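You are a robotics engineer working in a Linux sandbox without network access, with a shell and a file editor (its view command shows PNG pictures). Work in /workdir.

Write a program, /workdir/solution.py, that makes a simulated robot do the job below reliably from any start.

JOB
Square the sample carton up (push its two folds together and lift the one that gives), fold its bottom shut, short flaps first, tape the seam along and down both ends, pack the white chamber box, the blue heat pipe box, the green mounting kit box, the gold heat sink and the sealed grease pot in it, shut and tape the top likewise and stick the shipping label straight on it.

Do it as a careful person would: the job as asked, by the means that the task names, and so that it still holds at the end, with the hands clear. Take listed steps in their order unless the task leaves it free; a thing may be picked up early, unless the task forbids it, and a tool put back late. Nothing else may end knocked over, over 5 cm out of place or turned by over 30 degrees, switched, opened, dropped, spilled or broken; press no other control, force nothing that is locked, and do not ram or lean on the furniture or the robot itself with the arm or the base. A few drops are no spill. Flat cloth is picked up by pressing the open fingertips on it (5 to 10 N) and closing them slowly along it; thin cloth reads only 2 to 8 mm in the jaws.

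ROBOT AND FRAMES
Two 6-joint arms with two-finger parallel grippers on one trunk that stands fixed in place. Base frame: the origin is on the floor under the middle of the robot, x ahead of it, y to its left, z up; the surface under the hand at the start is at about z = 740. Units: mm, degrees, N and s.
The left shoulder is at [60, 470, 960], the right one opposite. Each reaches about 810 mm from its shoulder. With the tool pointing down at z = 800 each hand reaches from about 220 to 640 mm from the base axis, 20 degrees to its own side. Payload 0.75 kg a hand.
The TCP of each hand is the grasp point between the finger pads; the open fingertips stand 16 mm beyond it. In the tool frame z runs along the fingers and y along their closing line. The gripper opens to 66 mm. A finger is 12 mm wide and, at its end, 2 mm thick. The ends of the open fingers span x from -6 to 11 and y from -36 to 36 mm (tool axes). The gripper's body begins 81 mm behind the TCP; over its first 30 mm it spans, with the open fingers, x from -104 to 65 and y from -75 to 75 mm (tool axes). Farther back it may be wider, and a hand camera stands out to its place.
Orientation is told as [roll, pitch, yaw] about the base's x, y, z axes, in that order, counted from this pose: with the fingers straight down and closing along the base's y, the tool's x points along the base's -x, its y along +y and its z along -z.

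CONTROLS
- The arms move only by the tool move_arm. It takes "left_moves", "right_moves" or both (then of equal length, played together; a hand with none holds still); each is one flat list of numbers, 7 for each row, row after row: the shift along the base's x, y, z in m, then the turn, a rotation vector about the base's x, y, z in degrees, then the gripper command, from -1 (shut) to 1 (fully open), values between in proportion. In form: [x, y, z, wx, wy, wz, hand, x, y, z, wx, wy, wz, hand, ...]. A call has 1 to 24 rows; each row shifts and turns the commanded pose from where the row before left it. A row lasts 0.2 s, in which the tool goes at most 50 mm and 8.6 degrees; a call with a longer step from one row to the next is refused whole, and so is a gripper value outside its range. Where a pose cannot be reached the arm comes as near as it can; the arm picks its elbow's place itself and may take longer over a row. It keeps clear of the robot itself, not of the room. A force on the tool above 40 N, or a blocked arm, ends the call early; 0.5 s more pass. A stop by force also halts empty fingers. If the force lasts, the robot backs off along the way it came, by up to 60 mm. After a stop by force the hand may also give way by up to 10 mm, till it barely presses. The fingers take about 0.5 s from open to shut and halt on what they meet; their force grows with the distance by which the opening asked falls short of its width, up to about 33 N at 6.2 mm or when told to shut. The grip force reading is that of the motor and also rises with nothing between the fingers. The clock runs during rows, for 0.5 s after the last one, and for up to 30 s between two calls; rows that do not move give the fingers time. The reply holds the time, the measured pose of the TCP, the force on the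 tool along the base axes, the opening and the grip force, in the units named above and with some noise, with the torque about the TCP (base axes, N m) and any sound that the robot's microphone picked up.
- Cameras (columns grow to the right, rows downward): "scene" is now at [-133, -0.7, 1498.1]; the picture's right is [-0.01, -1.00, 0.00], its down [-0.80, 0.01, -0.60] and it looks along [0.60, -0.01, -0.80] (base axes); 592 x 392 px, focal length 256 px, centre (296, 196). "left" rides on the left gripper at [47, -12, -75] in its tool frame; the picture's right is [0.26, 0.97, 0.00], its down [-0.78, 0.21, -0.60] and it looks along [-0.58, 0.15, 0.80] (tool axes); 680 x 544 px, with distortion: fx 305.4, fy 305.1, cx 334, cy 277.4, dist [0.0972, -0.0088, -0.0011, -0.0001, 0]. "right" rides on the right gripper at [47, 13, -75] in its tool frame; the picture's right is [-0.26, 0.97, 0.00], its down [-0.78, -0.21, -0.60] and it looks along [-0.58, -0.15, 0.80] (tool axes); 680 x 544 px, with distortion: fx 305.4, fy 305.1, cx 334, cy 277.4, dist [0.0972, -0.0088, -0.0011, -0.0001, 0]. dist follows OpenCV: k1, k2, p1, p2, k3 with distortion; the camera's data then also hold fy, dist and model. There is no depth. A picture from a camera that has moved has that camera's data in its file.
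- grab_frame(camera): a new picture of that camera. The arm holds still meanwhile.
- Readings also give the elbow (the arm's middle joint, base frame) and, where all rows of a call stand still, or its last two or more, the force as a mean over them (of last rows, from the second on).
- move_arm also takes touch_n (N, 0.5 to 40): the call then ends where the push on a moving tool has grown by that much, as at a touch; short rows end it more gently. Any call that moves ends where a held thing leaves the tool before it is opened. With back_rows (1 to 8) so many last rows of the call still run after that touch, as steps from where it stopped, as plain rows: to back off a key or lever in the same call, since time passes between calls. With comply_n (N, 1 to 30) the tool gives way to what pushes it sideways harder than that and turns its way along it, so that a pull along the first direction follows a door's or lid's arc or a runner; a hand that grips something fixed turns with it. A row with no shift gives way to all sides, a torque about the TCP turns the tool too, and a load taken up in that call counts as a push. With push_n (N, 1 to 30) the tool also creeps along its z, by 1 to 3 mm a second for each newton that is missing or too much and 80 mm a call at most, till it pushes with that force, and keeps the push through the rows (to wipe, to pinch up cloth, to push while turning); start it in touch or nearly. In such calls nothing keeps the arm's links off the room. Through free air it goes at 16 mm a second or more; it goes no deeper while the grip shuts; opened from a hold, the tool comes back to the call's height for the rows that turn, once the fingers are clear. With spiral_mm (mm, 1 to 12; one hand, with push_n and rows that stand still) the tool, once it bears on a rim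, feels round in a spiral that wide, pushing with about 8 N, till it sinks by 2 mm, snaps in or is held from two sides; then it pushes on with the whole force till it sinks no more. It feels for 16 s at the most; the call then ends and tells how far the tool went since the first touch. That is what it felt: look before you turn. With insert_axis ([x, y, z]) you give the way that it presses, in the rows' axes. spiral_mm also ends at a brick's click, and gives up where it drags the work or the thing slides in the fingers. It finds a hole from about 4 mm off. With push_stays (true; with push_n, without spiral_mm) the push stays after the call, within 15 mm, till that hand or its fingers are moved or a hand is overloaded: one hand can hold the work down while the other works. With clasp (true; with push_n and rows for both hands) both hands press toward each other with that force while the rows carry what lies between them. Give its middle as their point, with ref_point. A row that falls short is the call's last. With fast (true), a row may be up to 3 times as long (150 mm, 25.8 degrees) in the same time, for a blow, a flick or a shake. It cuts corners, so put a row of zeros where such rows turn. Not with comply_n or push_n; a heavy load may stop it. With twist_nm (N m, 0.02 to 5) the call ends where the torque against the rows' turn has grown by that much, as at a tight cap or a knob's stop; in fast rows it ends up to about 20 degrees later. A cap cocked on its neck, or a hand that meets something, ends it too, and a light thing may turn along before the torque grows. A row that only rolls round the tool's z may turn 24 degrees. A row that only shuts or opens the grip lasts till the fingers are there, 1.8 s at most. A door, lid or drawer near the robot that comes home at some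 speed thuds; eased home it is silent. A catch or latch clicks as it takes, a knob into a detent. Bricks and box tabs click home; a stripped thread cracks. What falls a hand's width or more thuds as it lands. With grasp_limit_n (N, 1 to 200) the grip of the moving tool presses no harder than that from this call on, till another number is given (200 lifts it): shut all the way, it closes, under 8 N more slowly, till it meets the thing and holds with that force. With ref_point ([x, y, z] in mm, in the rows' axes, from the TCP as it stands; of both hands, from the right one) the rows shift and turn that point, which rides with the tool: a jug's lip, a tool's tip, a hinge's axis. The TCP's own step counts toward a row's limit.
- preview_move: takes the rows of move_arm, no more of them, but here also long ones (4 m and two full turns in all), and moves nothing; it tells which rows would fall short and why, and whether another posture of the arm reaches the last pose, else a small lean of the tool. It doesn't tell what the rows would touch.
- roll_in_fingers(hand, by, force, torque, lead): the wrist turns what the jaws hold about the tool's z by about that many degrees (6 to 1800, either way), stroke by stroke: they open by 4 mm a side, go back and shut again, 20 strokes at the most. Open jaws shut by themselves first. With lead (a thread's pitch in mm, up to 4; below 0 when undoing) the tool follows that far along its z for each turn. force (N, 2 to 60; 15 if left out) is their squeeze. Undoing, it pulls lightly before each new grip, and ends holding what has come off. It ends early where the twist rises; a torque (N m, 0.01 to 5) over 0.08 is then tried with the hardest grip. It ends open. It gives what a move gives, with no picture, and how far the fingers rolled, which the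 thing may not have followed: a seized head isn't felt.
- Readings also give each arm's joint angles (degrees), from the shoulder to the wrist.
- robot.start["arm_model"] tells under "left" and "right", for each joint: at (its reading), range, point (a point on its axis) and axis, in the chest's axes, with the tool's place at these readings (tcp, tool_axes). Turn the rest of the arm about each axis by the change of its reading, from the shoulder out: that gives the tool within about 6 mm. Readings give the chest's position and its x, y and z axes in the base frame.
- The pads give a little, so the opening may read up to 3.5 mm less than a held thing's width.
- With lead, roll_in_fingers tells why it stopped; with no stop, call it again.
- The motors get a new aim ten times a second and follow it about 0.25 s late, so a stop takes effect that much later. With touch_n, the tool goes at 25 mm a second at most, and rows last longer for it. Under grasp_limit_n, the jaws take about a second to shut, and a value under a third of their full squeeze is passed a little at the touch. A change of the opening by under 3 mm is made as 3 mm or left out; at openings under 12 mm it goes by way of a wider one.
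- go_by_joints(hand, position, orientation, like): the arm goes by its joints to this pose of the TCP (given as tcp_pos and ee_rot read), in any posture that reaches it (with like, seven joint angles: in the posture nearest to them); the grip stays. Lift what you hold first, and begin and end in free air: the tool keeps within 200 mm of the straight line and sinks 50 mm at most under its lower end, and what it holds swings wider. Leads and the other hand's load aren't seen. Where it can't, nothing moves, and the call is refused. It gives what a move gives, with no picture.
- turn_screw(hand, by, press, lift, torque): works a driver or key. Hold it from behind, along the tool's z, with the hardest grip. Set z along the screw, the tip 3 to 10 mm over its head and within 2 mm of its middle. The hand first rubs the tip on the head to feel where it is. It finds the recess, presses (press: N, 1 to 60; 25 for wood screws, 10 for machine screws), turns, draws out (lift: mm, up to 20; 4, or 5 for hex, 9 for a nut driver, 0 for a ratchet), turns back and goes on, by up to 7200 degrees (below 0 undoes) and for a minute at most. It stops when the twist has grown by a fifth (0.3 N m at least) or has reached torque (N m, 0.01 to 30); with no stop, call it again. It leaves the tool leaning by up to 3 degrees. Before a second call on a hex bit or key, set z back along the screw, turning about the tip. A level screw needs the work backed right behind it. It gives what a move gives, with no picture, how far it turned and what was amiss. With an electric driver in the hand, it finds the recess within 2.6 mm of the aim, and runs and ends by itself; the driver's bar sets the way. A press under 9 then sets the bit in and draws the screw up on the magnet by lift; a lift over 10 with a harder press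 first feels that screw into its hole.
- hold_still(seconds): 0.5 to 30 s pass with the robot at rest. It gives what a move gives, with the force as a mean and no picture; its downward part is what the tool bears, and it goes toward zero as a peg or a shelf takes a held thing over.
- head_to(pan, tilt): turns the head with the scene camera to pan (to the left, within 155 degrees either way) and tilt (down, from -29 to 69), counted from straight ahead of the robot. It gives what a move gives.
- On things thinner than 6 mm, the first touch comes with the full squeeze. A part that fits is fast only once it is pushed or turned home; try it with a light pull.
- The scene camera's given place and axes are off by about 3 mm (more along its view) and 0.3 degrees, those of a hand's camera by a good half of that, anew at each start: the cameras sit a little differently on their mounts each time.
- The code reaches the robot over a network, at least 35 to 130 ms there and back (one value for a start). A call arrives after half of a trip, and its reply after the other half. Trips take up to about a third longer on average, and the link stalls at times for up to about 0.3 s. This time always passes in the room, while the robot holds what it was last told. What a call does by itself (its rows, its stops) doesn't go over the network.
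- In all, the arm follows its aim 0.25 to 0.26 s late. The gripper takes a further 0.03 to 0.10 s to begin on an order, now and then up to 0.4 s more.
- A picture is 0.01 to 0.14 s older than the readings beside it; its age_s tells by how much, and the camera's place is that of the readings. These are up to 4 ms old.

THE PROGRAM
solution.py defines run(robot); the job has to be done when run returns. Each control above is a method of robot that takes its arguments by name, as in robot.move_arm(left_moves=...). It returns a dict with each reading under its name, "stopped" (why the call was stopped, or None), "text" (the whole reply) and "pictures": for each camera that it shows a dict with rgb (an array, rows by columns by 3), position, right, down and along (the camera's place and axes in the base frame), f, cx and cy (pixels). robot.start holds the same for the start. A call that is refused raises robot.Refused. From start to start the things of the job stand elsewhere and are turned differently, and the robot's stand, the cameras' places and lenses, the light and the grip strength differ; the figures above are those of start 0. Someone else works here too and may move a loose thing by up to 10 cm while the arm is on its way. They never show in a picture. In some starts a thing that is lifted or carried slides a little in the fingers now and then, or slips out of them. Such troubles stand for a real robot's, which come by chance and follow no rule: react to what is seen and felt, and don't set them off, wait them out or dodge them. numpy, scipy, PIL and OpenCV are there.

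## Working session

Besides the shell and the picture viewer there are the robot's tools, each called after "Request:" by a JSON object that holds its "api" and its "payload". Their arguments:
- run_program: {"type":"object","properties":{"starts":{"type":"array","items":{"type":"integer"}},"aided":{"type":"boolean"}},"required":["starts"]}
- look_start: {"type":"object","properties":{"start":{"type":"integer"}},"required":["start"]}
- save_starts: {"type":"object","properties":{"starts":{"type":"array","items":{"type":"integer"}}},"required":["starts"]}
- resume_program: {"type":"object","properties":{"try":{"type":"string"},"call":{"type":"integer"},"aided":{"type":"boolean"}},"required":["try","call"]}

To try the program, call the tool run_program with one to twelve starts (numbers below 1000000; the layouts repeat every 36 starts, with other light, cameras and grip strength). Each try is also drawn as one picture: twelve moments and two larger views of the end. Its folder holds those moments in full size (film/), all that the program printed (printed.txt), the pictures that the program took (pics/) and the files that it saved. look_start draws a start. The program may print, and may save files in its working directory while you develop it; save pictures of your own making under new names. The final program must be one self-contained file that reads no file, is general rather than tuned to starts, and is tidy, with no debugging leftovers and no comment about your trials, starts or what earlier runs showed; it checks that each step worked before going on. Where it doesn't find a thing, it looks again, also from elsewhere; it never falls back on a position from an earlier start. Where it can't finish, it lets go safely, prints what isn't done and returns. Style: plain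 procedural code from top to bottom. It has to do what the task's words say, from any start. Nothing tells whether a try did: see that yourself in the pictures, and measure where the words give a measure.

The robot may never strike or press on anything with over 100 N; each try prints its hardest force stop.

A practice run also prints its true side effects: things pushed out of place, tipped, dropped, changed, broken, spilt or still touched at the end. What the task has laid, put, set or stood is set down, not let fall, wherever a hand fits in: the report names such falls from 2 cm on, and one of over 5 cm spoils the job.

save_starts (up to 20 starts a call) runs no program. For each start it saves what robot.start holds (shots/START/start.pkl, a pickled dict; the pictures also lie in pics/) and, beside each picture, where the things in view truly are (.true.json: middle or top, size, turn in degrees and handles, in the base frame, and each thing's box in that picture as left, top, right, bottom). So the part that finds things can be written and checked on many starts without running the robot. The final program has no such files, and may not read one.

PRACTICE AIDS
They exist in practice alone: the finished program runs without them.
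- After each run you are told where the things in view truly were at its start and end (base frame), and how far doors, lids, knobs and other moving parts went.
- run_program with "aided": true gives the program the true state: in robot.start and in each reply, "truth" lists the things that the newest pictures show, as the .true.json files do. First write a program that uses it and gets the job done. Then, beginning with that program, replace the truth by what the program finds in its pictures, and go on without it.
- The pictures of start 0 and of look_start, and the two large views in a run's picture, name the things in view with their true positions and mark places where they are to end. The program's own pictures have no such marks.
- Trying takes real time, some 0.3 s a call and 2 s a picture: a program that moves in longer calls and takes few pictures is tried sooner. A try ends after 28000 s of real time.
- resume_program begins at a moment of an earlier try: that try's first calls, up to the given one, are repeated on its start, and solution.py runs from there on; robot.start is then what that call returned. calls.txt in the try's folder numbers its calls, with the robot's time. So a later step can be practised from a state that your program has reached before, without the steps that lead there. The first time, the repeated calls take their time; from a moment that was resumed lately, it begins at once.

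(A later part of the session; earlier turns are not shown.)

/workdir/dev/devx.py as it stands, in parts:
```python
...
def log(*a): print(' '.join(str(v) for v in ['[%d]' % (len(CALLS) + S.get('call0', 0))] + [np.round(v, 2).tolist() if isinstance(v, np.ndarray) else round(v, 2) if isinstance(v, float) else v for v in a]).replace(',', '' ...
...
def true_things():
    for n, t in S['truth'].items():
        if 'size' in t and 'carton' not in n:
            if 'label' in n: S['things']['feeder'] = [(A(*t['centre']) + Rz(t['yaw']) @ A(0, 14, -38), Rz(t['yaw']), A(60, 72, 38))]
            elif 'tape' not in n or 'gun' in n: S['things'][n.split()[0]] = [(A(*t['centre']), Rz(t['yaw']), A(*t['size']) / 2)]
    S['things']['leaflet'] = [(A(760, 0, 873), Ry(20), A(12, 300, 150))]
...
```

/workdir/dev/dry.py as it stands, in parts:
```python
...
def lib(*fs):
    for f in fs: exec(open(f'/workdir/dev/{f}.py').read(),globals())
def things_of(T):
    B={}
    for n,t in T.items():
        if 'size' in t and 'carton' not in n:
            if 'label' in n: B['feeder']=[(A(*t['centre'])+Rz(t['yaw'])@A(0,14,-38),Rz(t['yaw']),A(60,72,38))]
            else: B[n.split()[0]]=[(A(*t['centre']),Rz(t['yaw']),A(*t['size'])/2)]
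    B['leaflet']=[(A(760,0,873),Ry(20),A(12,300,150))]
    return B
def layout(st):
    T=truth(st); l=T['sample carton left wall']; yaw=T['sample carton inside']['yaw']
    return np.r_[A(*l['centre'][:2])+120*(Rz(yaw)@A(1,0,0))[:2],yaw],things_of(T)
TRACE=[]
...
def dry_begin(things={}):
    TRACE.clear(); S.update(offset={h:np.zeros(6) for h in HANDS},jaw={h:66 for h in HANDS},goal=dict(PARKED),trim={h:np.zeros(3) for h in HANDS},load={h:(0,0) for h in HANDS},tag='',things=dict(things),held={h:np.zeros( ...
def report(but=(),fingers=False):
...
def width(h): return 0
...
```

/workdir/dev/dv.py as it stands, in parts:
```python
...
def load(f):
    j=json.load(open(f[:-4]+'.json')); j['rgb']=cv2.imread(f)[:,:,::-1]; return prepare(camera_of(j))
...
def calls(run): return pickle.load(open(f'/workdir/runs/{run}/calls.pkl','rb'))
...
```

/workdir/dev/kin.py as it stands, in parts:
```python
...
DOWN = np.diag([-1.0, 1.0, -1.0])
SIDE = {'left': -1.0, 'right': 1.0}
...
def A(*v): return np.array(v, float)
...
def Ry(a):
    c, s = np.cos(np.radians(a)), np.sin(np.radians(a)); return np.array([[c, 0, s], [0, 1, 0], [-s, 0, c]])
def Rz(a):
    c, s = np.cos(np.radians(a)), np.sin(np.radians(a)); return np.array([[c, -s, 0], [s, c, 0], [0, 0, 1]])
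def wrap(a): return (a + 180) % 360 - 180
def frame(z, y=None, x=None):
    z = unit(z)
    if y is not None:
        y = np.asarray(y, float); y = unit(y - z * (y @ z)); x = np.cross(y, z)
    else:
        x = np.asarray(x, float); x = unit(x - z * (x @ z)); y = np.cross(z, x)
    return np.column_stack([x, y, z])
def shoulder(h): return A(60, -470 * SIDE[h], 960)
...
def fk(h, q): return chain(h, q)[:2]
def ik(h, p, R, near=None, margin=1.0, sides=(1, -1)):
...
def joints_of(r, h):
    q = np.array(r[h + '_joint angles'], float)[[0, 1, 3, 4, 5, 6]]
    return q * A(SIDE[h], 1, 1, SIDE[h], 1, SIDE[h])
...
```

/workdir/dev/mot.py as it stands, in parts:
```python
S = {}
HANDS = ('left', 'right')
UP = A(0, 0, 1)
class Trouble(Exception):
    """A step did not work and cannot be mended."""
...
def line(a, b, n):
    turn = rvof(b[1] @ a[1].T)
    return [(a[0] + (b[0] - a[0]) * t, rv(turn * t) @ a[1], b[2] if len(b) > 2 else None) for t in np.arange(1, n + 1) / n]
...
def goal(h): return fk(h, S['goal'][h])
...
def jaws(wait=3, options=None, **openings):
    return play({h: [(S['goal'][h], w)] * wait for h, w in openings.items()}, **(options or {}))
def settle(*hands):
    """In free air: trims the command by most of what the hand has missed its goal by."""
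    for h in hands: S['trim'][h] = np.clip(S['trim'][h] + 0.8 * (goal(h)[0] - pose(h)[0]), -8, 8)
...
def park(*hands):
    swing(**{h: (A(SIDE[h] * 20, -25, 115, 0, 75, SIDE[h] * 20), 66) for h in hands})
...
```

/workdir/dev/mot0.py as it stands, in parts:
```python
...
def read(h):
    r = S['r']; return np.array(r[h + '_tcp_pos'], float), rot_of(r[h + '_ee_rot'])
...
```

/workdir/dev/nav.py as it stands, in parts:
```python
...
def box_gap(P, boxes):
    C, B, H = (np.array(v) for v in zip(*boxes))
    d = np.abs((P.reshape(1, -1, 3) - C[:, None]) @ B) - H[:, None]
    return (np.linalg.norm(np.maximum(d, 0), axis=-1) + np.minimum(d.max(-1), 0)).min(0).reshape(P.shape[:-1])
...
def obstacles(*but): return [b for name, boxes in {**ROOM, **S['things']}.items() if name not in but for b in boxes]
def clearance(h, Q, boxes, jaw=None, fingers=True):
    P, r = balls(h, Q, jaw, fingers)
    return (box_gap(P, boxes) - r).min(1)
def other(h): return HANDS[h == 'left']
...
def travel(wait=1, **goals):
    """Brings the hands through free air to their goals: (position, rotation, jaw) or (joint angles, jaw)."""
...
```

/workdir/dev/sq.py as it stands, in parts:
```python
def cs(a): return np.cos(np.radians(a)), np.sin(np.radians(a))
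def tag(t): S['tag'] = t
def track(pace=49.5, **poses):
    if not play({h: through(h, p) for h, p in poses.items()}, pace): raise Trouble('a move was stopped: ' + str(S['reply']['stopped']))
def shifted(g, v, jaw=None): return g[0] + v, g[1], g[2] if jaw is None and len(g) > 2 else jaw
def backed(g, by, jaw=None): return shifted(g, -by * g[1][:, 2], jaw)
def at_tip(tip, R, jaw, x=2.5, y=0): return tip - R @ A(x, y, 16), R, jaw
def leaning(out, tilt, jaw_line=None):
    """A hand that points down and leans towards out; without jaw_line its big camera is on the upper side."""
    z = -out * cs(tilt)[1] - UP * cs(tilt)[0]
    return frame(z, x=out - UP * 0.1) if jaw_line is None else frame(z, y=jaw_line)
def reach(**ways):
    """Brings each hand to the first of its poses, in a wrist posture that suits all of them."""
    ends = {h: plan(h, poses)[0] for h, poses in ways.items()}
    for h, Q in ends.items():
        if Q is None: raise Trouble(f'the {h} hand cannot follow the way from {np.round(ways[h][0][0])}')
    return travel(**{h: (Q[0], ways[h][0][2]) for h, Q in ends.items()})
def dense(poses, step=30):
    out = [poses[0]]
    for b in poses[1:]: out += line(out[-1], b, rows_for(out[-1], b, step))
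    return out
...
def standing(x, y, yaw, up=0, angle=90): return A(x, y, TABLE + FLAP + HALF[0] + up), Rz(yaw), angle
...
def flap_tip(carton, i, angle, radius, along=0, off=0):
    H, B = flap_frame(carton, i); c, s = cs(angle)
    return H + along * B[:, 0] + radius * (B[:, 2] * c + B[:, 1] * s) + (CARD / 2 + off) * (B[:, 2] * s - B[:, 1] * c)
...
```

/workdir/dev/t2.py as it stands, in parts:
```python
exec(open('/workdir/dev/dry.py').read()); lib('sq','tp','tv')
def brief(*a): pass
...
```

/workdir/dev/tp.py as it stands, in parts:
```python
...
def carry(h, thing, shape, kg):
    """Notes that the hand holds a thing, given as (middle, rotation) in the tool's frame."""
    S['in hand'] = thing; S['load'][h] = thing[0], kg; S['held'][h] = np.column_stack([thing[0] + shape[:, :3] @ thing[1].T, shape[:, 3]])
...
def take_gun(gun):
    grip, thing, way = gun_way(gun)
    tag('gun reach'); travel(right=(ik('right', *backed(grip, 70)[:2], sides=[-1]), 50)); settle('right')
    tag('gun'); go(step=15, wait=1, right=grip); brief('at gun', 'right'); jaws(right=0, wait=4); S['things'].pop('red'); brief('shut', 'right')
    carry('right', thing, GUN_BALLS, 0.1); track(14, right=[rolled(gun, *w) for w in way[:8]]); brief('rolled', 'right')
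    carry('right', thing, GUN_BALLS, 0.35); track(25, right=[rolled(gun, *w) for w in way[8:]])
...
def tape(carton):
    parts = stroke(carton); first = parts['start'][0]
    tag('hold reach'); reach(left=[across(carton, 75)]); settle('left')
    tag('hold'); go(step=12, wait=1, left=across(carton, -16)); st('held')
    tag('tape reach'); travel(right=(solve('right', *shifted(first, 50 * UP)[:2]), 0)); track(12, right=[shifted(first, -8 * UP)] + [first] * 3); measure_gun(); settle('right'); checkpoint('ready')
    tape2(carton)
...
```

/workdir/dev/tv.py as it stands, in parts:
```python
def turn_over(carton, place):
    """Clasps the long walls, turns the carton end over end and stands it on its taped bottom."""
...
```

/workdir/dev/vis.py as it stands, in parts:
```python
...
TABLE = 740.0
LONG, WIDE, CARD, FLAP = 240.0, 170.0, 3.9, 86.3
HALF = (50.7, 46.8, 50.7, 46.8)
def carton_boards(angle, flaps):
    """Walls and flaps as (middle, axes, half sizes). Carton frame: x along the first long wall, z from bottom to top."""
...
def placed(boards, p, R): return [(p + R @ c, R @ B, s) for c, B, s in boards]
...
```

View /workdir/v/a.png

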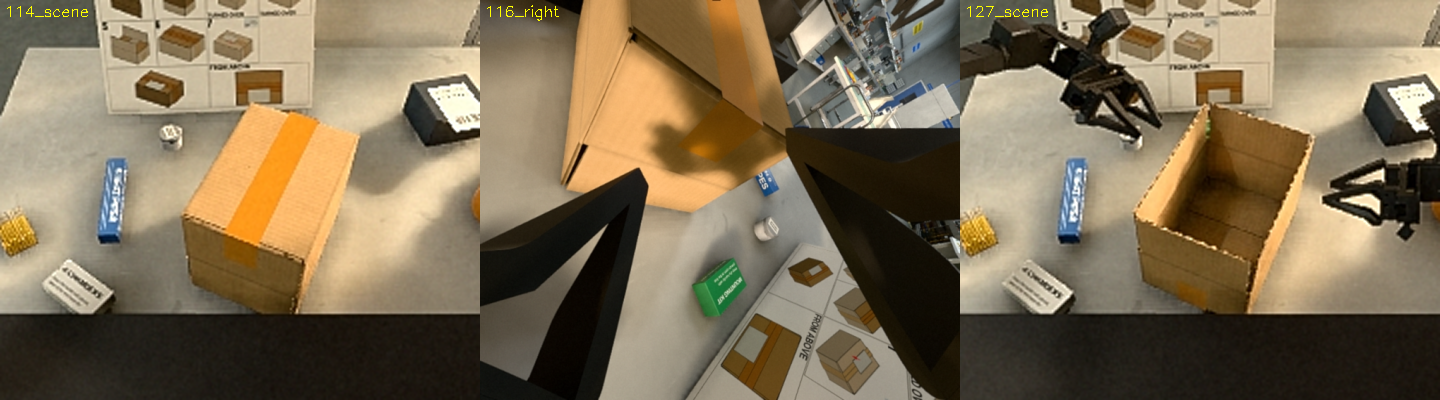

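```bash
cd /workdir; cat > dev/gunlog.py <<'E'
import sys,glob
exec(open('/workdir/dev/dv.py').read())
run=glob.glob(f'/workdir/runs/{sys.argv[1]}*')[0]; C=pickle.load(open(run+'/calls.pkl','rb')); n0=int(sys.argv[2]); 
for i,(name,kw,r,st) in enumerate(C):
    T={t['name']:t for t in r.get('truth',[])}; g=T.get('red tape gun'); c=T.get('sample carton')
    if not g or not c or 'right_tcp_pos' not in r: continue
    yaw=c['yaw']; R=Rz(yaw); p=A(*c['centre'])+85*R[:,1]
    if abs(wrap(yaw))>90: R=Rz(yaw+180)
    v=R.T@(A(*g['centre'])-g['handles'][0]); rise=np.degrees(np.arctan2(-v[2],v[0]))+10.3
    G=np.column_stack([A(0,0,-1),A(1,0,0),A(0,-1,0)])@Rz(90-rise); cen=R.T@(A(*g['centre'])-p); ro=cen+G@A(141,-52,0)
    q=joints_of(r,'right')+st['offset']['right']; hp,hR=fk('right',q); gp,gR=fk('right',st['goal']['right'])
    ang=lambda M:np.degrees(np.arctan2(-(R.T@M[:,0])[2],(R.T@M[:,0])[0]))
    print(n0+i+1,f"rise {rise:.0f} hand {ang(hR):.0f} goal {ang(gR):.0f} lat {np.degrees(np.arcsin(v[1]/np.linalg.norm(v))):.0f} roller",(ro-A(0,0,52.6)).round(),'hand',(R.T@(hp-p)).round(),'err',(R.T@(hp-gp)).round(),'grip',(G.T@(R.T@(hp-p)-cen)).round(),r['right_width'],g.get('tilt'),g.get('yaw'))
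    if i>int(sys.argv[3]): break
E
python3 dev/gunlog.py 022 57 12; echo; python3 dev/gunlog.py 020 68 14
```

```text
58 rise 102 hand 107 goal 110 lat -1 roller [136.  -5. -67.] hand [198.  -0. 162.] err [10. -5.  2.] grip [-45. -27.  -5.] 22.6 89 158.0
59 rise 102 hand 107 goal 110 lat -1 roller [133.  -3. -22.] hand [197.   2. 208.] err [ 8. -3. -1.] grip [-45. -26.  -5.] 22.6 89 158.0
60 rise 99 hand 97 goal 96 lat -0 roller [72. -1. 13.] hand [127.   3. 244.] err [ 2. -1. 10.] grip [-44. -27.  -4.] 22.0 90 157.0
61 rise 99 hand 97 goal 96 lat -0 roller [72. -2. 12.] hand [126.   2. 244.] err [ 2. -2.  9.] grip [-44. -27.  -4.] 22.0 90 157.0
62 rise 99 hand 97 goal 96 lat -0 roller [70. -2. 13.] hand [125.   2. 244.] err [ 1. -2.  9.] grip [-44. -27.  -4.] 22.0 90 157.0
63 rise 99 hand 96 goal 96 lat -0 roller [72.  8. 12.] hand [126.  12. 244.] err [ 1. -2. 10.] grip [-45. -27.  -4.] 22.0 89 158.0
64 rise 55 hand 55 goal 32 lat -2 roller [-15.  10.  11.] hand [-100.   13.  236.] err [156.  -2.  63.] grip [-49. -23.  -3.] 21.9 90 -27.0
65 rise 29 hand 30 goal 32 lat -2 roller [-101.   13.   11.] hand [-254.   14.  183.] err [ 3. -1.  9.] grip [-50. -21.  -2.] 21.9 90 -27.0
66 rise 41 hand 32 goal 30 lat -2 roller [-136.   15.  -49.] hand [-261.   17.  152.] err [-6. -3.  3.] grip [-51. -22.  -2.] 23.6 89 -27.0
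67 rise 49 hand 40 goal 40 lat -2 roller [-141.   13.  -81.] hand [-244.   15.  135.] err [-11.  -5.   6.] grip [-50. -22.  -2.] 23.4 89 -26.0
68 rise 70 hand 62 goal 60 lat -0 roller [-160.   13.  -63.] hand [-199.   14.  178.] err [-14.  -5.  15.] grip [-49. -24.  -2.] 23.4 90 -25.0
69 rise 61 hand 52 goal 52 lat -3 roller [-192.   15.   -4.] hand [-259.   19.  228.] err [ 2. -1. -1.] grip [-48. -25.  -4.] 23.4 88 -30.0
70 rise 61 hand 53 goal 52 lat -3 roller [-192.   10.   -2.] hand [-260.   13.  229.] err [ 2. -1.  1.] grip [-49. -25.  -3.] 23.4 88 -30.0
71 rise 61 hand 53 goal 52 lat -3 roller [-192.   10.   -0.] hand [-260.   13.  232.] err [ 1. -1.  4.] grip [-49. -24.  -3.] 23.4 89 -29.0

70 rise 47 hand 42 goal 40 lat -1 roller [-135.    0.  -41.] hand [-242.    1.  172.] err [-4. -4.  2.] grip [-49. -23.  -1.] 22.6 89 -26.0
71 rise 49 hand 43 goal 40 lat -1 roller [-137.    2.  -32.] hand [-240.    3.  183.] err [-1. -2. -1.] grip [-49. -23.  -1.] 22.8 89 -26.0
72 rise 47 hand 40 goal 40 lat -0 roller [-142.   -1.  -83.] hand [-248.   -1.  128.] err [-8. -5.  8.] grip [-48. -22.  -0.] 23.0 90 -25.0
74 rise 58 hand 51 goal 49 lat -1 roller [-155.    2.  -78.] hand [-229.    2.  150.] err [-14.  -6.  11.] grip [-48. -23.  -1.] 23.0 90 -24.0
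75 rise 69 hand 62 goal 59 lat 0 roller [-162.    1.  -65.] hand [-204.    1.  172.] err [-16.  -7.  18.] grip [-46. -25.   0.] 23.0 91 -22.0
76 rise 80 hand 72 goal 69 lat 0 roller [-166.   -0.  -52.] hand [-172.    1.  188.] err [-16.  -6.  24.] grip [-45. -24.  -1.] 23.4 90 -22.0
78 rise 78 hand 70 goal 69 lat 0 roller [-176.    4.  -61.] hand [-186.    4.  180.] err [-10.  -3.  22.] grip [-46. -24.   0.] 23.4 91 -21.0
79 rise 78 hand 70 goal 69 lat 0 roller [-186.    5.  -70.] hand [-199.    4.  170.] err [-8. -3. 18.] grip [-45. -25.   1.] 23.4 91 -21.0
80 rise 64 hand 60 goal 59 lat 0 roller [-178.    5.  -89.] hand [-236.    5.  145.] err [ 6. -3.  3.] grip [-48. -24.   0.] 22.2 91 -21.0
81 rise 54 hand 50 goal 49 lat 1 roller [-202.    7.  -82.] hand [-291.    5.  140.] err [ 4. -4.  1.] grip [-48. -23.   1.] 22.0 91 -22.0
82 rise 44 hand 41 goal 39 lat 1 roller [-230.    9.  -64.] hand [-347.    7.  142.] err [ 4. -3.  2.] grip [-50. -23.   2.] 22.0 91 -22.0
83 rise 43 hand 40 goal 39 lat 1 roller [-258.    9.  -23.] hand [-378.    7.  180.] err [ 3. -4.  0.] grip [-49. -23.   2.] 22.0 91 -22.0
84 rise 43 hand 40 goal 39 lat 1 roller [-259.    8.  -21.] hand [-377.    6.  182.] err [ 3. -3.  2.] grip [-49. -24.   3.] 22.0 91 -22.0
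```

```bash
cd /workdir; ls v | head -80; ls runs/022_start108/film runs/022_start108/pics
```

```text
a.png
m.png
m0.png
m1.png
m5.png
runs/022_start108/film:
00_87s.png
01_102s.png
02_109s.png
03_123s.png
04_132s.png
05_148s.png
06_156s.png
07_176s.png
08_187s.png
09_199s.png
10_211s.png
11_214s.png

runs/022_start108/pics:
114_scene.json
114_scene.png
116_right.json
116_right.png
127_scene.json
127_scene.png
```

```bash
cd /workdir
cat dev/dv.py | head -40; python3 - <<'E'
exec(open('/workdir/dev/dry.py').read())
import cv2
im=np.full((6*230,6*300,3),255,np.uint8)
col={'white':(160,160,160),'blue':(255,0,0),'green':(0,160,0),'gold':(0,190,230),'sealed':(0,0,0),'red':(0,0,255),'feeder':(120,0,120)}
for s in range(36):
    flat,B=layout(s); ox,oy=(s%6)*300,(s//6)*230
    P=lambda p:(int(ox+150-p[1]*0.24),int(oy+225-(p[0]-0)*0.26))
    def rect(c,R,h,k): cv2.polylines(im,[np.array([P(c+R@A(a*h[0],b*h[1],0)) for a,b in((1,1),(1,-1),(-1,-1),(-1,1))])],True,k,1)
    for n,b in B.items():
        if n in col: rect(*b[0],col[n])
    rect(A(*flat[:2],0),Rz(flat[2]),(205,137),(40,110,190)); cv2.putText(im,str(s),(ox+3,oy+15),0,0.5,(0,0,0),1)
    rect(A(347,-55,0),Rz(-25),(122,87),(200,200,255))
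    for h in HANDS: cv2.circle(im,P(shoulder(h)),3,(0,0,0),-1)
    cv2.line(im,P((177,600)),P((177,-600)),(0,0,0),1)
cv2.imwrite('/workdir/v/a.png',im)
E
```

```text
import json,glob,re,sys
for f in ('kin','vis'): exec(open(f'/workdir/dev/{f}.py').read())
def load(f):
    j=json.load(open(f[:-4]+'.json')); j['rgb']=cv2.imread(f)[:,:,::-1]; return prepare(camera_of(j))
def truth(st):
    T={}
    for c in ('scene','left','right'):
        for t in json.load(open(f'/workdir/shots/{st%36}/pics/000_{c}.true.json'))['things']: T[t['name']]=t
    return T
def draw(cam,boards,sc=1,reach=3):
    im=cv2.resize(cam['rgb'][:,:,::-1],None,fx=sc,fy=sc)
    m,uv,n=outline(cam,boards,edge_marks(boards,8))
    if len(m):
        ok,s=find_edges(cam,uv,n,reach)
        for u,o in zip(uv,ok): cv2.circle(im,tuple(np.round((u+0.5)*sc-0.5).astype(int)),1,(0,255,0) if o else (0,0,255),-1)
    return im
def sheet(name,ims,cols):
    ims=list(ims); h=max(i.shape[0] for i in ims); w=max(i.shape[1] for i in ims)
    ims=[cv2.copyMakeBorder(i,0,h-i.shape[0],0,w-i.shape[1],0) for i in ims]
    while len(ims)%cols: ims.append(ims[0]*0)
    cv2.imwrite(f'/workdir/v/{name}.png',np.vstack([np.hstack(ims[i:i+cols]) for i in range(0,len(ims),cols)]))
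np.set_printoptions(suppress=True,linewidth=200,precision=2)
exec(open('/workdir/dev/mot.py').read())
def log(*a): print(*a)
def calls(run): return pickle.load(open(f'/workdir/runs/{run}/calls.pkl','rb'))
def run_cams(run, fixed=True):
    """cameras of a run in order, as look() gave them: (call index, cam)"""
    fs=[f for f in sorted(glob.glob(f'/workdir/runs/{run}/pics/*.png')) if not f.split('/')[-1].startswith('000')]
    C=calls(run); out=[]; last=None
    n=sum(c[0]=='grab_frame' for c in C); fs=fs[len(fs)-n:]
    for i,(name,kw,r,st) in enumerate(C):
        if name!='grab_frame': last=r; continue
        f=fs[len(out)]; h=kw['camera']; assert h in f.split('/')[-1]
        raw=load(f); raw['name']=h; raw['file']=f; raw['truth']={t['name']:t for t in r.get('truth',[])}; raw['reply']=last; raw['state']=st
        if h!='scene' and last is not None:
            raw['q']=joints_of(last,h); p,R=fk(h,raw['q']); raw['mount']=(R.T@(raw['p']-p),R.T@raw['R'])
        raw['told']=(raw['p'],raw['R'])
        out.append(corrected(raw,st['offset'].get(h),st['fix'][h]) if fixed and (h=='scene' or last is not None) else raw)
    return out
```

View /workdir/v/a.png

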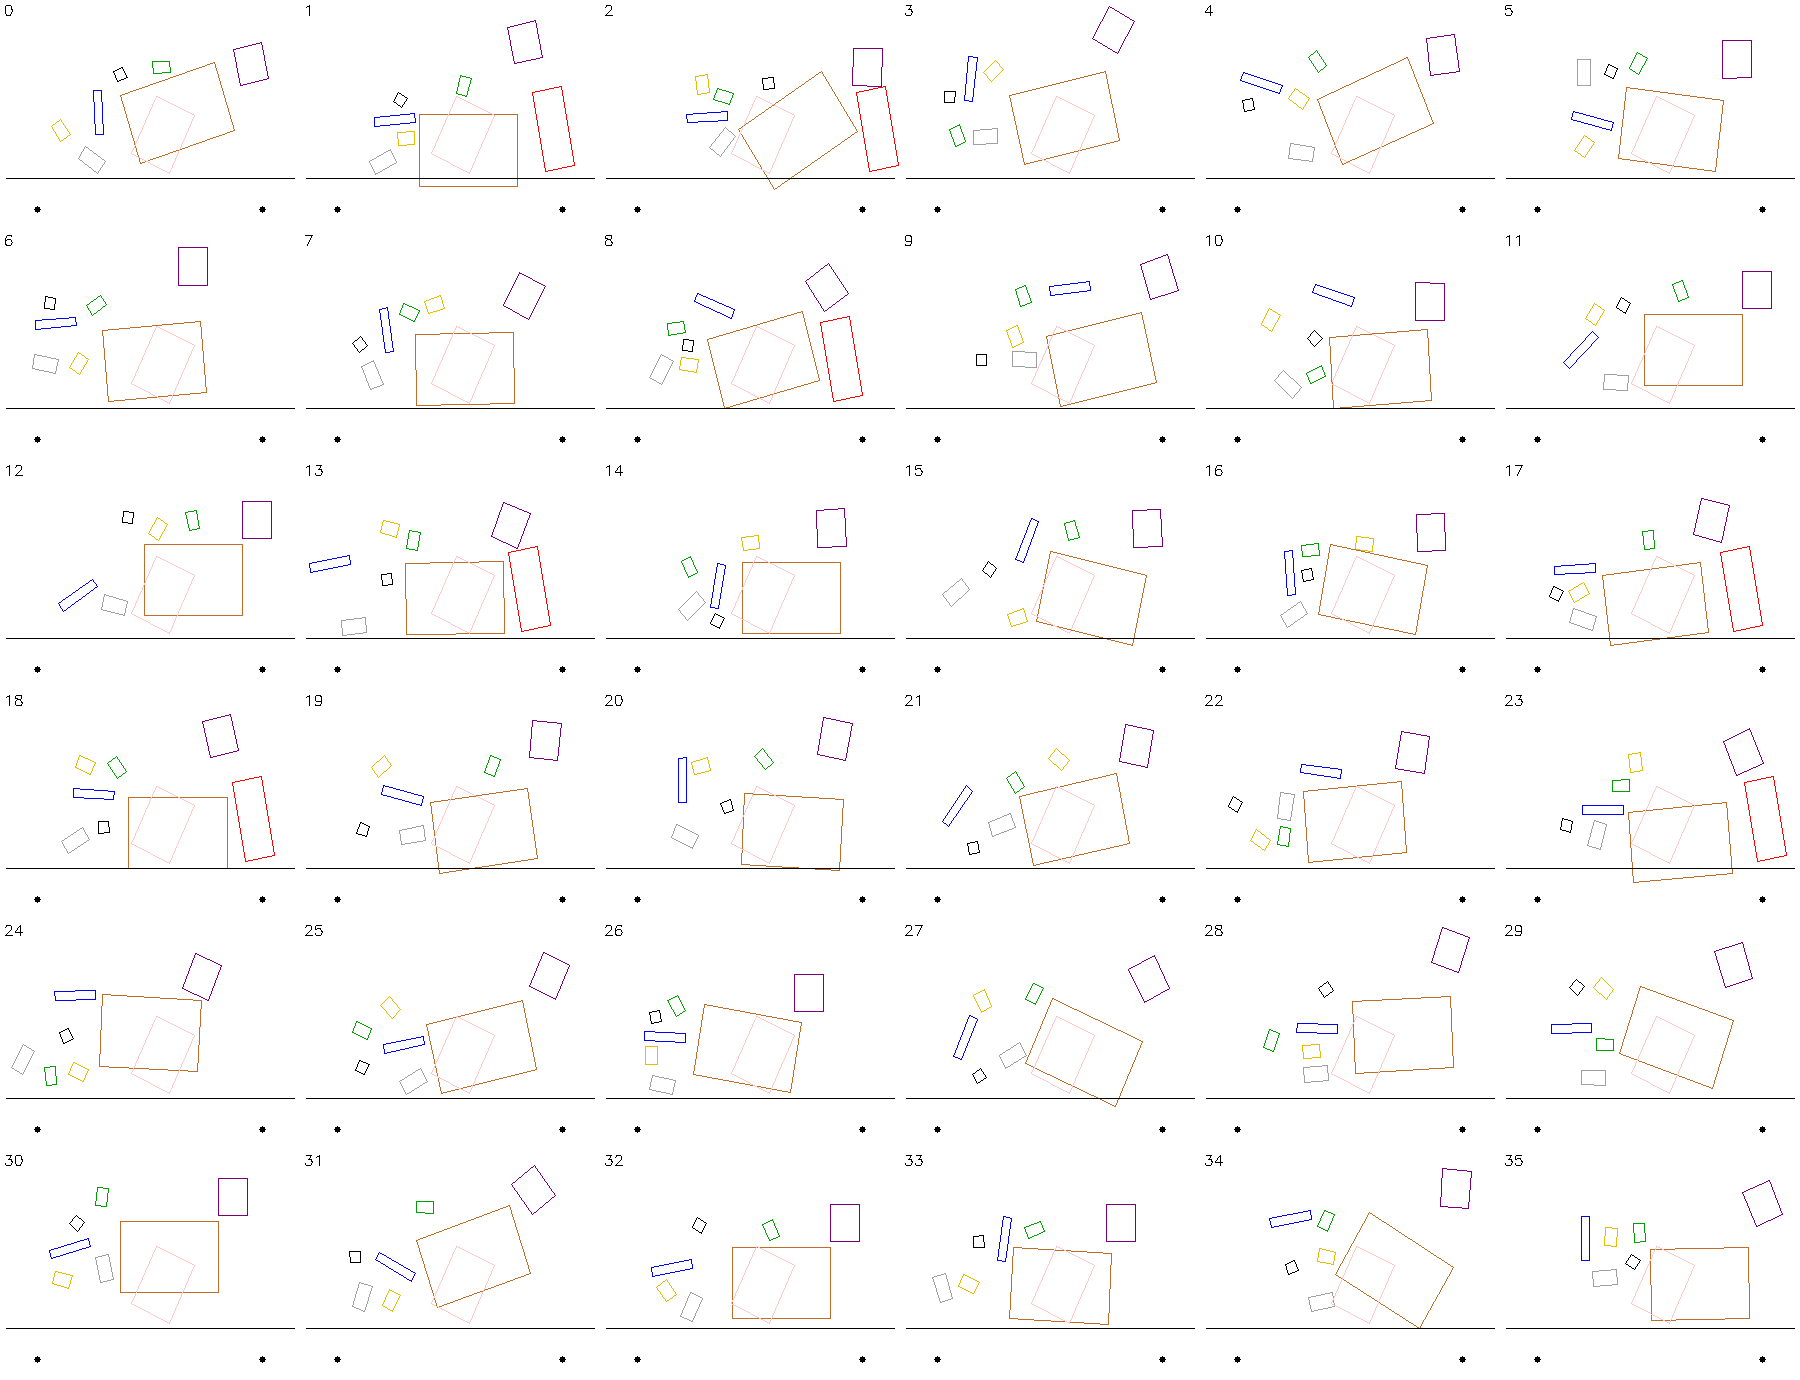

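```bash
cd /workdir/dev; cat > pk.py <<'E'
GOODS = {'white': (A(100, 56, 28), (-38, -25, 0, 90)), 'gold': (A(70, 50, 30), (38, -38, 0, 90)), 'green': (A(70, 45, 30), (38, 39, 0, 90)), 'pot': (A(43, 43, 34), (-38, 53, 0, 90)), 'blue': (A(170, 34, 26), (0, -12, 30, 0))}
FLOOR = TABLE + 2 * CARD
def upright(x, y, yaw): return A(x, y, TABLE + CARD / 2 + HALF[0]), Rz(yaw), 90
def shape(carton, short, long): return placed(carton_boards(90, [[90] * 4, [long, short, long, short]]), *carton[:2])
def fold_out(carton):
    def hand(h, t, radius, off=0):
        return at_tip(flap_tip(carton, 1 - int(SIDE[h]), t, radius, 0, -CARD - off), leaning(-SIDE[h] * carton[1][:, 1], 30), 0, np.interp(t, (-60, -25), (8, -3)) * 0 + 8)
    bent = [(t, np.interp(t, (-85, 0), (52, 62)), np.interp(t, (-35, 0), (0, 14))) for t in np.linspace(0, -86, 10)]
    ways = {h: [shifted(hand(h, 0, 64, 30), 55 * UP), hand(h, 0, 64, 30)] + [hand(h, *b) for b in bent] for h in HANDS}
    tag('out reach'); reach(**ways); settle(*HANDS)
    tag('out'); track(25, **{h: dense(w) for h, w in ways.items()}); rest(4); st('out')
    track(**{h: [hand(h, t, 55) for t in (-70, -55, -40)] + [shifted(hand(h, -30, 60), z * UP) for z in (15, 50)] for h in HANDS}); st('released')
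def lying(name, x, y, yaw, z=TABLE):
    size = GOODS[name][0]
    return A(x, y, z + size[2] / 2), Rz(yaw), size / 2
def hold_on(box, lean, jaw, depth=17):
    """The hand that grips a box across its width, leaning along its length."""
    p, R, half = box; T = R @ Ry(lean) @ DOWN
    return at_tip(p + (half[2] - depth + 0.1 * abs(lean)) * UP + R[:, 0] * -6 * cs(lean)[1], T, jaw)
def room_of(h, poses, boxes):
    """Joint angles for the poses and how freely the hand follows them, or None."""
    Q = [ik(h, p, R, margin=4, sides=[1]) for p, R, jaw in poses]
    if any(q is None for q in Q): return None
    Q = np.array(Q); ease = min(Q[:, 2].min() - 24, Q[:, 4].min() - 12)
    if ease < 0 or np.abs(np.diff(Q, axis=0)).max() > 50: return None
    return min(ease, 15) + 2 * min(clearance(h, Q, boxes, 66, False).min(), 12)
def turned_round(box, by): return box[0], box[1] @ Rz(by), box[2]
def pick_way(box, lean): g = hold_on(box, lean, 66); return [shifted(backed(g, 25), 45 * UP), shifted(backed(g, 8), 18 * UP), g]
def table_way(box, lean): g = hold_on(box, lean, 0); return [shifted(g, 60 * UP), shifted(g, 15 * UP), g]
def slot_way(carton, box, lean):
    g = hold_on(box, lean, 0); e = carton[1][:, 0]; inward = -e * 0.5 * (e @ (box[0] - carton[0])); high = FLOOR + 2 * HALF[0] + FLAP + 15 - (box[0][2] - box[2][2])
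    return [shifted(g, inward + high * UP), shifted(g, inward + 52 * UP), shifted(g, 40 * UP), shifted(g, 15 * UP), g]
def best_move(name, box, targets, way_to, boxes):
    """The hand, grip and target that bring the box there most freely."""
    best = (-30, None); turns = range(0, 360, 20 if name == 'pot' else 180)
    for h in HANDS:
        for lean in range(-55, 56, 5):
            picks = [(room_of(h, pick_way(turned_round(box, t), lean), boxes), t) for t in turns]; picks = [(v - 3 * finger_risk(name, turned_round(box, t)), t) for v, t in picks if v is not None]
            if not picks: continue
            ease, t = max(picks)
            for cost, target in targets:
                for end in (target, turned_round(target, 180)):
                    there = room_of(h, way_to(end, lean), boxes)
                    score = -99 if there is None else min(ease, there) + 0.2 * (ease + there) - 0.15 * abs(lean) - cost
                    if score > best[0]: best = (score, (h, turned_round(box, t), lean, end))
    return best
def finger_risk(name, box):
    others = [b for n in GOODS if n != name for b in S['things'].get(n, [])]
    return max(0, 12 - box_gap(box[0] + np.outer((-36, 36), box[1][:, 1]), others).min()) if others else 0
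def box_balls(half):
    r = half[1]; return np.array([(x, 0, 0, r) for x in np.linspace(-1, 1, int(half[0] / r) + 2) * (half[0] - 0.6 * r)])
def move_good(name, h, box, lean, way):
    pick = pick_way(box, lean); grip = pick[-1]
    tag(name + ' reach'); travel(**{h: (ik(h, *pick[0][:2], sides=[1]), 66)}); settle(h)
    tag(name + ' pick'); track(25, **{h: pick[1:2] * 2}); settle(h); track(12, **{h: pick[2:] * 2}); brief(name + ' at', h); jaws(**{h: 0}); S['things'].pop(name); brief(f'shut {width(h)}', h)
    carry(h, (grip[1].T @ (box[0] - grip[0]), grip[1].T @ box[1]), box_balls(box[2]), 0.1)
    track(25, **{h: [shifted(grip, z * UP, 0) for z in (30, 65)]})
    tag(name + ' carry'); travel(**{h: (ik(h, *way[0][:2], sides=[1]), 0)})
    tag(name + ' put'); track(30, **{h: dense(way[:-1]) + way[-2:-1]}); settle(h); track(10, **{h: [shifted(way[-1], -3 * UP)] * 2}); brief(f'put {width(h)}', h); spot(name)
    S['load'][h], S['held'][h] = (np.zeros(3), 0), np.zeros((0, 4)); jaw = min(66, 2 * box[2][1] + 12)
    jaws(**{h: jaw}); track(30, **{h: dense([shifted(g, 0, jaw) for g in way[::-1]])}); spot(name)
def pack(carton):
    for name, (size, (e, a, z, turn)) in GOODS.items():
        slot = carton[0] * A(1, 1, 0) + carton[1] @ A(e, a, FLOOR + z + size[2] / 2), carton[1] @ Rz(turn), size / 2
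        for attempt in range(3):
            box = S['things'][name][0]; boxes = obstacles('carton', *GOODS) + shape(carton, -12, -72)
            score, move = best_move(name, box, [(0, slot)], lambda end, lean: slot_way(carton, end, lean), boxes)
            if move and score > 0:
                h, box, lean, end = move; log(name, h, 'lean', lean, 'score', score); park(other(h)); move_good(name, h, box, lean, slot_way(carton, end, lean)); S['things'][name] = [end]; break
            spots = [lying(name, x, y, yaw) for x, y in ((420, -260), (450, -230), (420, 280), (340, 300), (460, 250), (300, 380)) for yaw in range(0, 180, 30)]
            spots = [(0, s) for s in spots if box_gap(s[0], obstacles('table', name)) > s[2][0] + 25]
            score, move = best_move(name, box, spots, table_way, obstacles(*GOODS))
            if not move: raise Trouble(f'no hand reaches the {name}')
            h, box, lean, end = move; log(name, 'relay', h, 'lean', lean, 'score', score, end[0]); park(other(h)); move_good(name, h, box, lean, table_way(end, lean)); S['things'][name] = [end]
def close_top(carton):
    p, R = carton[:2]; a = R[:, 1]; hinge = p + HALF[1] * UP
    def short(h, t, off=0):
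        lean = -SIDE[h] * a * 0.42 + SIDE[h] * R[:, 0] * np.interp(t, (0, 70), (0.3, 0.3 if h == 'right' else 0)) + UP
        T = frame(-lean, x=-SIDE[h] * a)
        return at_tip(flap_tip(carton, 2 - int(SIDE[h]), t, np.interp(t, (0, 90), (60, 52 if h == 'right' else 62)), 0, off + np.interp(t, (0, 70), (3, 0))) - SIDE[h] * 38 * a, T, 0)
    def wedge(e, z, jaw=66): return at_tip(hinge + R @ A(e, 38, z), short('left', 90)[1], jaw)
    def long(h, t, off=0):
        return at_tip(flap_tip(carton, 1 - int(SIDE[h]), t, np.interp(t, (0, 90), (58, 50)), 0, off) + R[:, 0] * (65 if h == 'right' else -25), leaning(-SIDE[h] * a, np.interp(t, (0, 90), (48, 42)) - 8 * SIDE[h]), 0, np.interp(t, (35, 60), (-3, 8)))
    ways = {h: [shifted(short(h, 0, 22), 55 * UP), short(h, 0, 22)] + [short(h, t) for t in np.linspace(0, 110 if h == 'right' else 100, 12)] for h in HANDS}
    tag('tshort reach'); reach(**ways); settle(*HANDS)
    tag('tshort'); track(25, **{h: dense(w) for h, w in ways.items()}); st('folded')
    tag('wedge'); track(12, left=[wedge(-42, -9, 30), wedge(-24, -9), wedge(-10, -12), wedge(0, -15), wedge(0, -22), wedge(0, -22)]); st('wedged')
    tag('toff'); track(25, right=[short('right', 90), shifted(short('right', 90), R @ A(15, -15, 30)), shifted(short('right', 90), R @ A(20, -60, 85))]); st('alone')
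    for h in ('right', 'left'):
        way = [backed(long(h, -62, 10), 70), long(h, -62, 10)] + [long(h, t) for t in np.linspace(-52, 94, 14)]
        tag(h + ' tlong reach'); track(30, **{h: dense([goal(h), shifted(way[0], 35 * UP), way[0]])}); settle(h)
        tag(h + ' tlong'); track(30, **{h: dense(way)}); st('long ' + h)
        if h == 'right': tag('unwedge'); track(20, left=[wedge(0, 10), wedge(0, 50, 0), shifted(wedge(0, 90, 0), 40 * a)]); st('unwedged')
    rest(4)
    track(**{h: [long(h, t) for t in (80, 65, 50, 40)] + [backed(long(h, 40), d) for d in (25, 50)] for h in HANDS}); st('released')
E
sed -i "s/^def things_of(T):/def things_of(T):\n    T={n.replace('sealed grease pot','pot'):t for n,t in T.items()}/" dry.py
sed -i "s/elif 'tape' not in n or 'gun' in n: S\['things'\]\[n.split()\[0\]\]/elif 'tape' not in n or 'gun' in n: S['things'][n.replace('sealed grease ', '').split()[0]]/" devx.py
cat > t3.py <<'E'
exec(open('/workdir/dev/dry.py').read()); lib('sq','tp','tv','pk')
def brief(*a): pass
def peek(*a): pass
def spot(*a): pass
def rest(*a): pass
def measure_gun(): pass
gun=(A(369,-481,769),Rz(10)); pl=(340,10,-25)
flat,B=layout(int(sys.argv[1])); dry_begin(B); c=standing(347,-55,-25); S['things']['carton']=placed(carton_boards(90,[[0]*4,[90]*4]),*c[:2])
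try:
    turn_over(c,pl); u=upright(*pl); S['things']['carton']=shape(u,0,0); fold_out(u); S['things']['carton']=shape(u,0,-50)
    t=time.time(); pack(u); print('t',time.time()-t); close_top(u); S['things']['carton']=shape(u,90,55)
    S['things']['red']=[(*gun,A(154,62,29))]; tag('park'); park('left'); take_gun(gun); tape(u)
except Trouble as e: print(e)
TRACE[:]=[x for x in TRACE if x[0].split()[-1] not in ('reach','carry','pick','park')]
report()
E
python3 t3.py 0
```

```text
white left lean -25 score 26.84407414083486
gold left lean -15 score 34.6087721015743
no hand reaches the green
turn grip  n7 | l [-33 54 75 -83 82 -82] q5>82 q3>75 dq1 blue 23 table 45 | r [38 28 143 146 72 36] q5>72 q3>143 dq1 robot 14 table 45 gap 144
turn       n32 | l [-28 54 81 -73 83 103] q5>81 q3>73 dq10 blue 23 table 42 | r [47 35 131 149 61 -141] q5>49 q3>131 dq10 carton -7 robot 26 gap 142
turn off   n7 | l [-21 38 82 -68 93 91] q5>83 q3>81 dq3 blue 19 table 42 | r [43 2 144 134 46 -123] q5>46 q3>131 dq6 carton -7 robot 39 gap 142
out        n28 | l [-36 22 84 -31 71 89] q5>60 q3>77 dq38 carton 42 blue 134 | r [20 -25 115 0 75 20] q5>17 q3>96 dq128 carton 42 robot 85 gap 18
white put  n27 | l [-54 28 69 -23 72 66] q5>42 q3>69 dq22 carton -1 white 47 | r [20 -25 115 0 75 20] q5>75 q3>115 dq0 robot 212 carton 292 gap 248
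gold put   n25 | l [-56 43 40 -13 89 58] q5>62 q3>40 dq30 carton -1 white 63 | r [20 -25 115 0 75 20] q5>75 q3>115 dq0 robot 212 carton 292 gap 200
```

```bash
cd /workdir/dev; python3 - <<'E'
s=open('pk.py').read()
s=s.replace("best = (-30, None); turns = range(0, 360, 20 if name == 'pot' else 180)","best = (-60, None); turns = [(t, 0) for t in range(0, 360, 20)] if name == 'pot' else [(t + s, abs(s)) for t in (0, 180) for s in skews]")
s=s.replace("def best_move(name, box, targets, way_to, boxes):","def best_move(name, box, targets, way_to, boxes, skews=(0,)):")
s=s.replace("boxes), t) for t in turns]; picks = [(v - 3 * finger_risk(name, turned_round(box, t)), t) for v, t in picks if v is not None]","boxes), t, cost) for t, cost in turns]; picks = [(v - 3 * finger_risk(name, turned_round(box, t)) - cost, t) for v, t, cost in picks if v is not None]")
s=s.replace("table_way, obstacles(*GOODS))","table_way, obstacles(*GOODS), (0, -12, 12, -24, 24))")
open('pk.py','w').write(s)
E
python3 t3.py 0; cat > t4.py <<'E'
exec(open('/workdir/dev/dry.py').read()); lib('sq','tp','tv','pk')
def brief(*a): pass
def spot(*a): pass
def move_good(*a): pass
def park(*a): pass
out=[]
def log(*a): out.append(f"{a[0][:2]}{'*' if a[1]=='relay' else ''}:{a[-6 if a[1]=='relay' else -5][0]}{a[-4 if a[1]=='relay' else -3]}/{a[-2 if a[1]=='relay' else -1]:.0f}")
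for s in map(int,sys.argv[1:]):
    flat,B=layout(s); dry_begin(B); u=upright(340,10,-25); S['things']['carton']=shape(u,0,-50); out.clear()
    try: pack(u)
    except (Trouble,KeyError) as e: out.append(str(e))
    print(s,' '.join(out))
E
nproc; seq 0 35 | OMP_NUM_THREADS=1 xargs -P 8 -n 3 python3 t4.py | sort -n
```

```text
white left lean -25 score 26.84407414083486
gold left lean -15 score 34.6087721015743
green relay right lean 40 score 19.8 [ 420. -260.  755.]
green right lean -15 score 34.60877210157429
pot left lean -25 score 28.848406310028928
blue left lean -30 score 38.36364528874564
t 0.9867875576019287
2
0 wh:l-25/27 go:l-15/35 gr*:r40/20 gr:r-15/35 po:l-25/29 bl:l-30/38
1 wh:l-5/37 go:l-35/20 gr*:r-15/-22 gr:r-15/35 po:l5/39 bl:l-20/52
2 wh*:l-50/3 wh:l-5/37 go:l10/27 gr*:l40/49 gr:l-5/38 po:r-20/34 bl:l-30/39
3 wh:l5/36 go:l-15/35 gr:l-5/38 po:l-5/40 bl:l0/55
4 wh:l-25/25 go:l-15/35 gr*:l-35/-30 gr:l-5/38 po:l-5/40 bl:l0/55
5 wh:l-5/37 go:l-10/24 gr*:l35/14 gr:l-5/38 po:l-10/39 bl:l-20/52
6 wh:l-5/37 go:l-15/32 gr:l-5/38 po:l-5/40 bl:l0/55
7 wh:l-5/37 go*:l-55/46 go:l-15/35 gr:l5/36 po:l-5/40 bl:l0/55
8 wh:l5/37 go:l-20/32 gr:l-5/38 po:l-5/40 bl*:l-20/37 bl:l0/55
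9 wh:l-25/1 go:l-35/2 gr*:l-30/-25 gr:l-5/38 po:l-5/40 no hand reaches the blue
10 wh:l-20/31 go:l-15/35 gr*:l55/-7 gr:l-5/38 po:l-25/30 no hand reaches the blue
11 wh*:r25/-24 wh:r0/34 go:l-15/35 gr:r-25/30 po:l-30/19 bl:l0/55
12 wh*:r35/-3 wh:r0/34 no hand reaches the gold
13 wh:l-5/35 go:l-15/35 gr:l0/28 po:l-5/40 bl:l0/55
14 wh:l-15/8 go*:r40/34 go:r5/38 gr:l-5/38 po*:l-55/17 po:l-5/40 bl*:l10/-33 bl:l0/55
15 wh:l-5/37 go*:l-50/3 go:l-15/35 gr:r-25/30 po:l-5/40 bl*:l-10/-0 bl:l0/55
16 wh:l-5/11 go*:r-20/52 go:r5/38 gr:l-10/23 po:l-15/33 bl:l0/54
17 wh:l-5/37 go:l-15/33 gr*:l-50/-45 gr:l-5/38 po:l-5/40 bl:l0/55
18 wh:l-5/37 go:l-15/35 gr*:l-10/6 gr:l-5/38 po:l-25/29 bl:l0/55
19 wh*:r-55/-23 wh:r0/34 go:l-15/35 gr:r-15/35 po:l-5/40 bl:l-25/51
20 wh:l-5/36 go:l-15/35 gr:r-30/24 po:l-25/25 bl:l0/55
21 wh:l-30/9 go*:r30/50 go:r5/38 gr:l-10/17 po:l-5/40 bl:l0/55
22 wh:l-5/37 go:l-15/35 gr:l10/20 po:l-5/40 bl:l-25/51
23 wh:l-25/15 no hand reaches the gold
24 wh:l-5/37 go:l-15/35 gr:l-5/38 po:l-5/40 bl:l0/55
25 wh*:r30/-26 wh:r0/34 go:l-15/35 gr:l-5/38 po:l-5/40 bl:l-35/27
26 wh:l-5/36 go:l10/28 gr:l-5/38 po:l-5/40 bl:l0/55
27 wh*:r-45/-53 wh:r0/34 go:l-15/35 no hand reaches the green
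28 wh*:l-50/23 wh:l-5/37 go:l-45/9 gr:l-5/38 po:l-20/26 bl:l-35/16
29 wh:l5/35 go*:l-20/37 go:l-15/35 gr*:l30/50 gr:l-5/38 po:l-5/40 bl:l0/55
30 no hand reaches the white
31 wh:l5/37 go:l-15/27 gr*:l-50/18 gr:l-5/38 po:l-5/40 bl:l-25/51
32 wh:l5/16 go:l-15/35 gr:r-15/32 po:l-5/40 bl:l0/55
33 wh:l-5/37 go:l-15/35 gr*:l-55/32 gr:l-5/38 po:l-5/40 bl:l-10/13
34 wh*:r-55/10 wh:r0/34 go*:l50/31 go:l-15/35 gr*:l20/37 gr:l-5/38 po:l5/39 bl:l0/55
35 wh:l-30/11 go:l-10/7 gr*:l-45/-27 gr:l-5/38 po:l-15/13 bl:l0/55Traceback (most recent call last):
  File "/workdir/dev/t3.py", line 11, in <module>
    t=time.time(); pack(u); print('t',time.time()-t); close_top(u); S['things']['carton']=shape(u,90,55)
                                                      ~~~~~~~~~^^^
  File "<string>", line 91, in close_top
  File "<string>", line 4, in track
  File "<string>", line 61, in through
ValueError: not enough values to unpack (expected 3, got 2)
```

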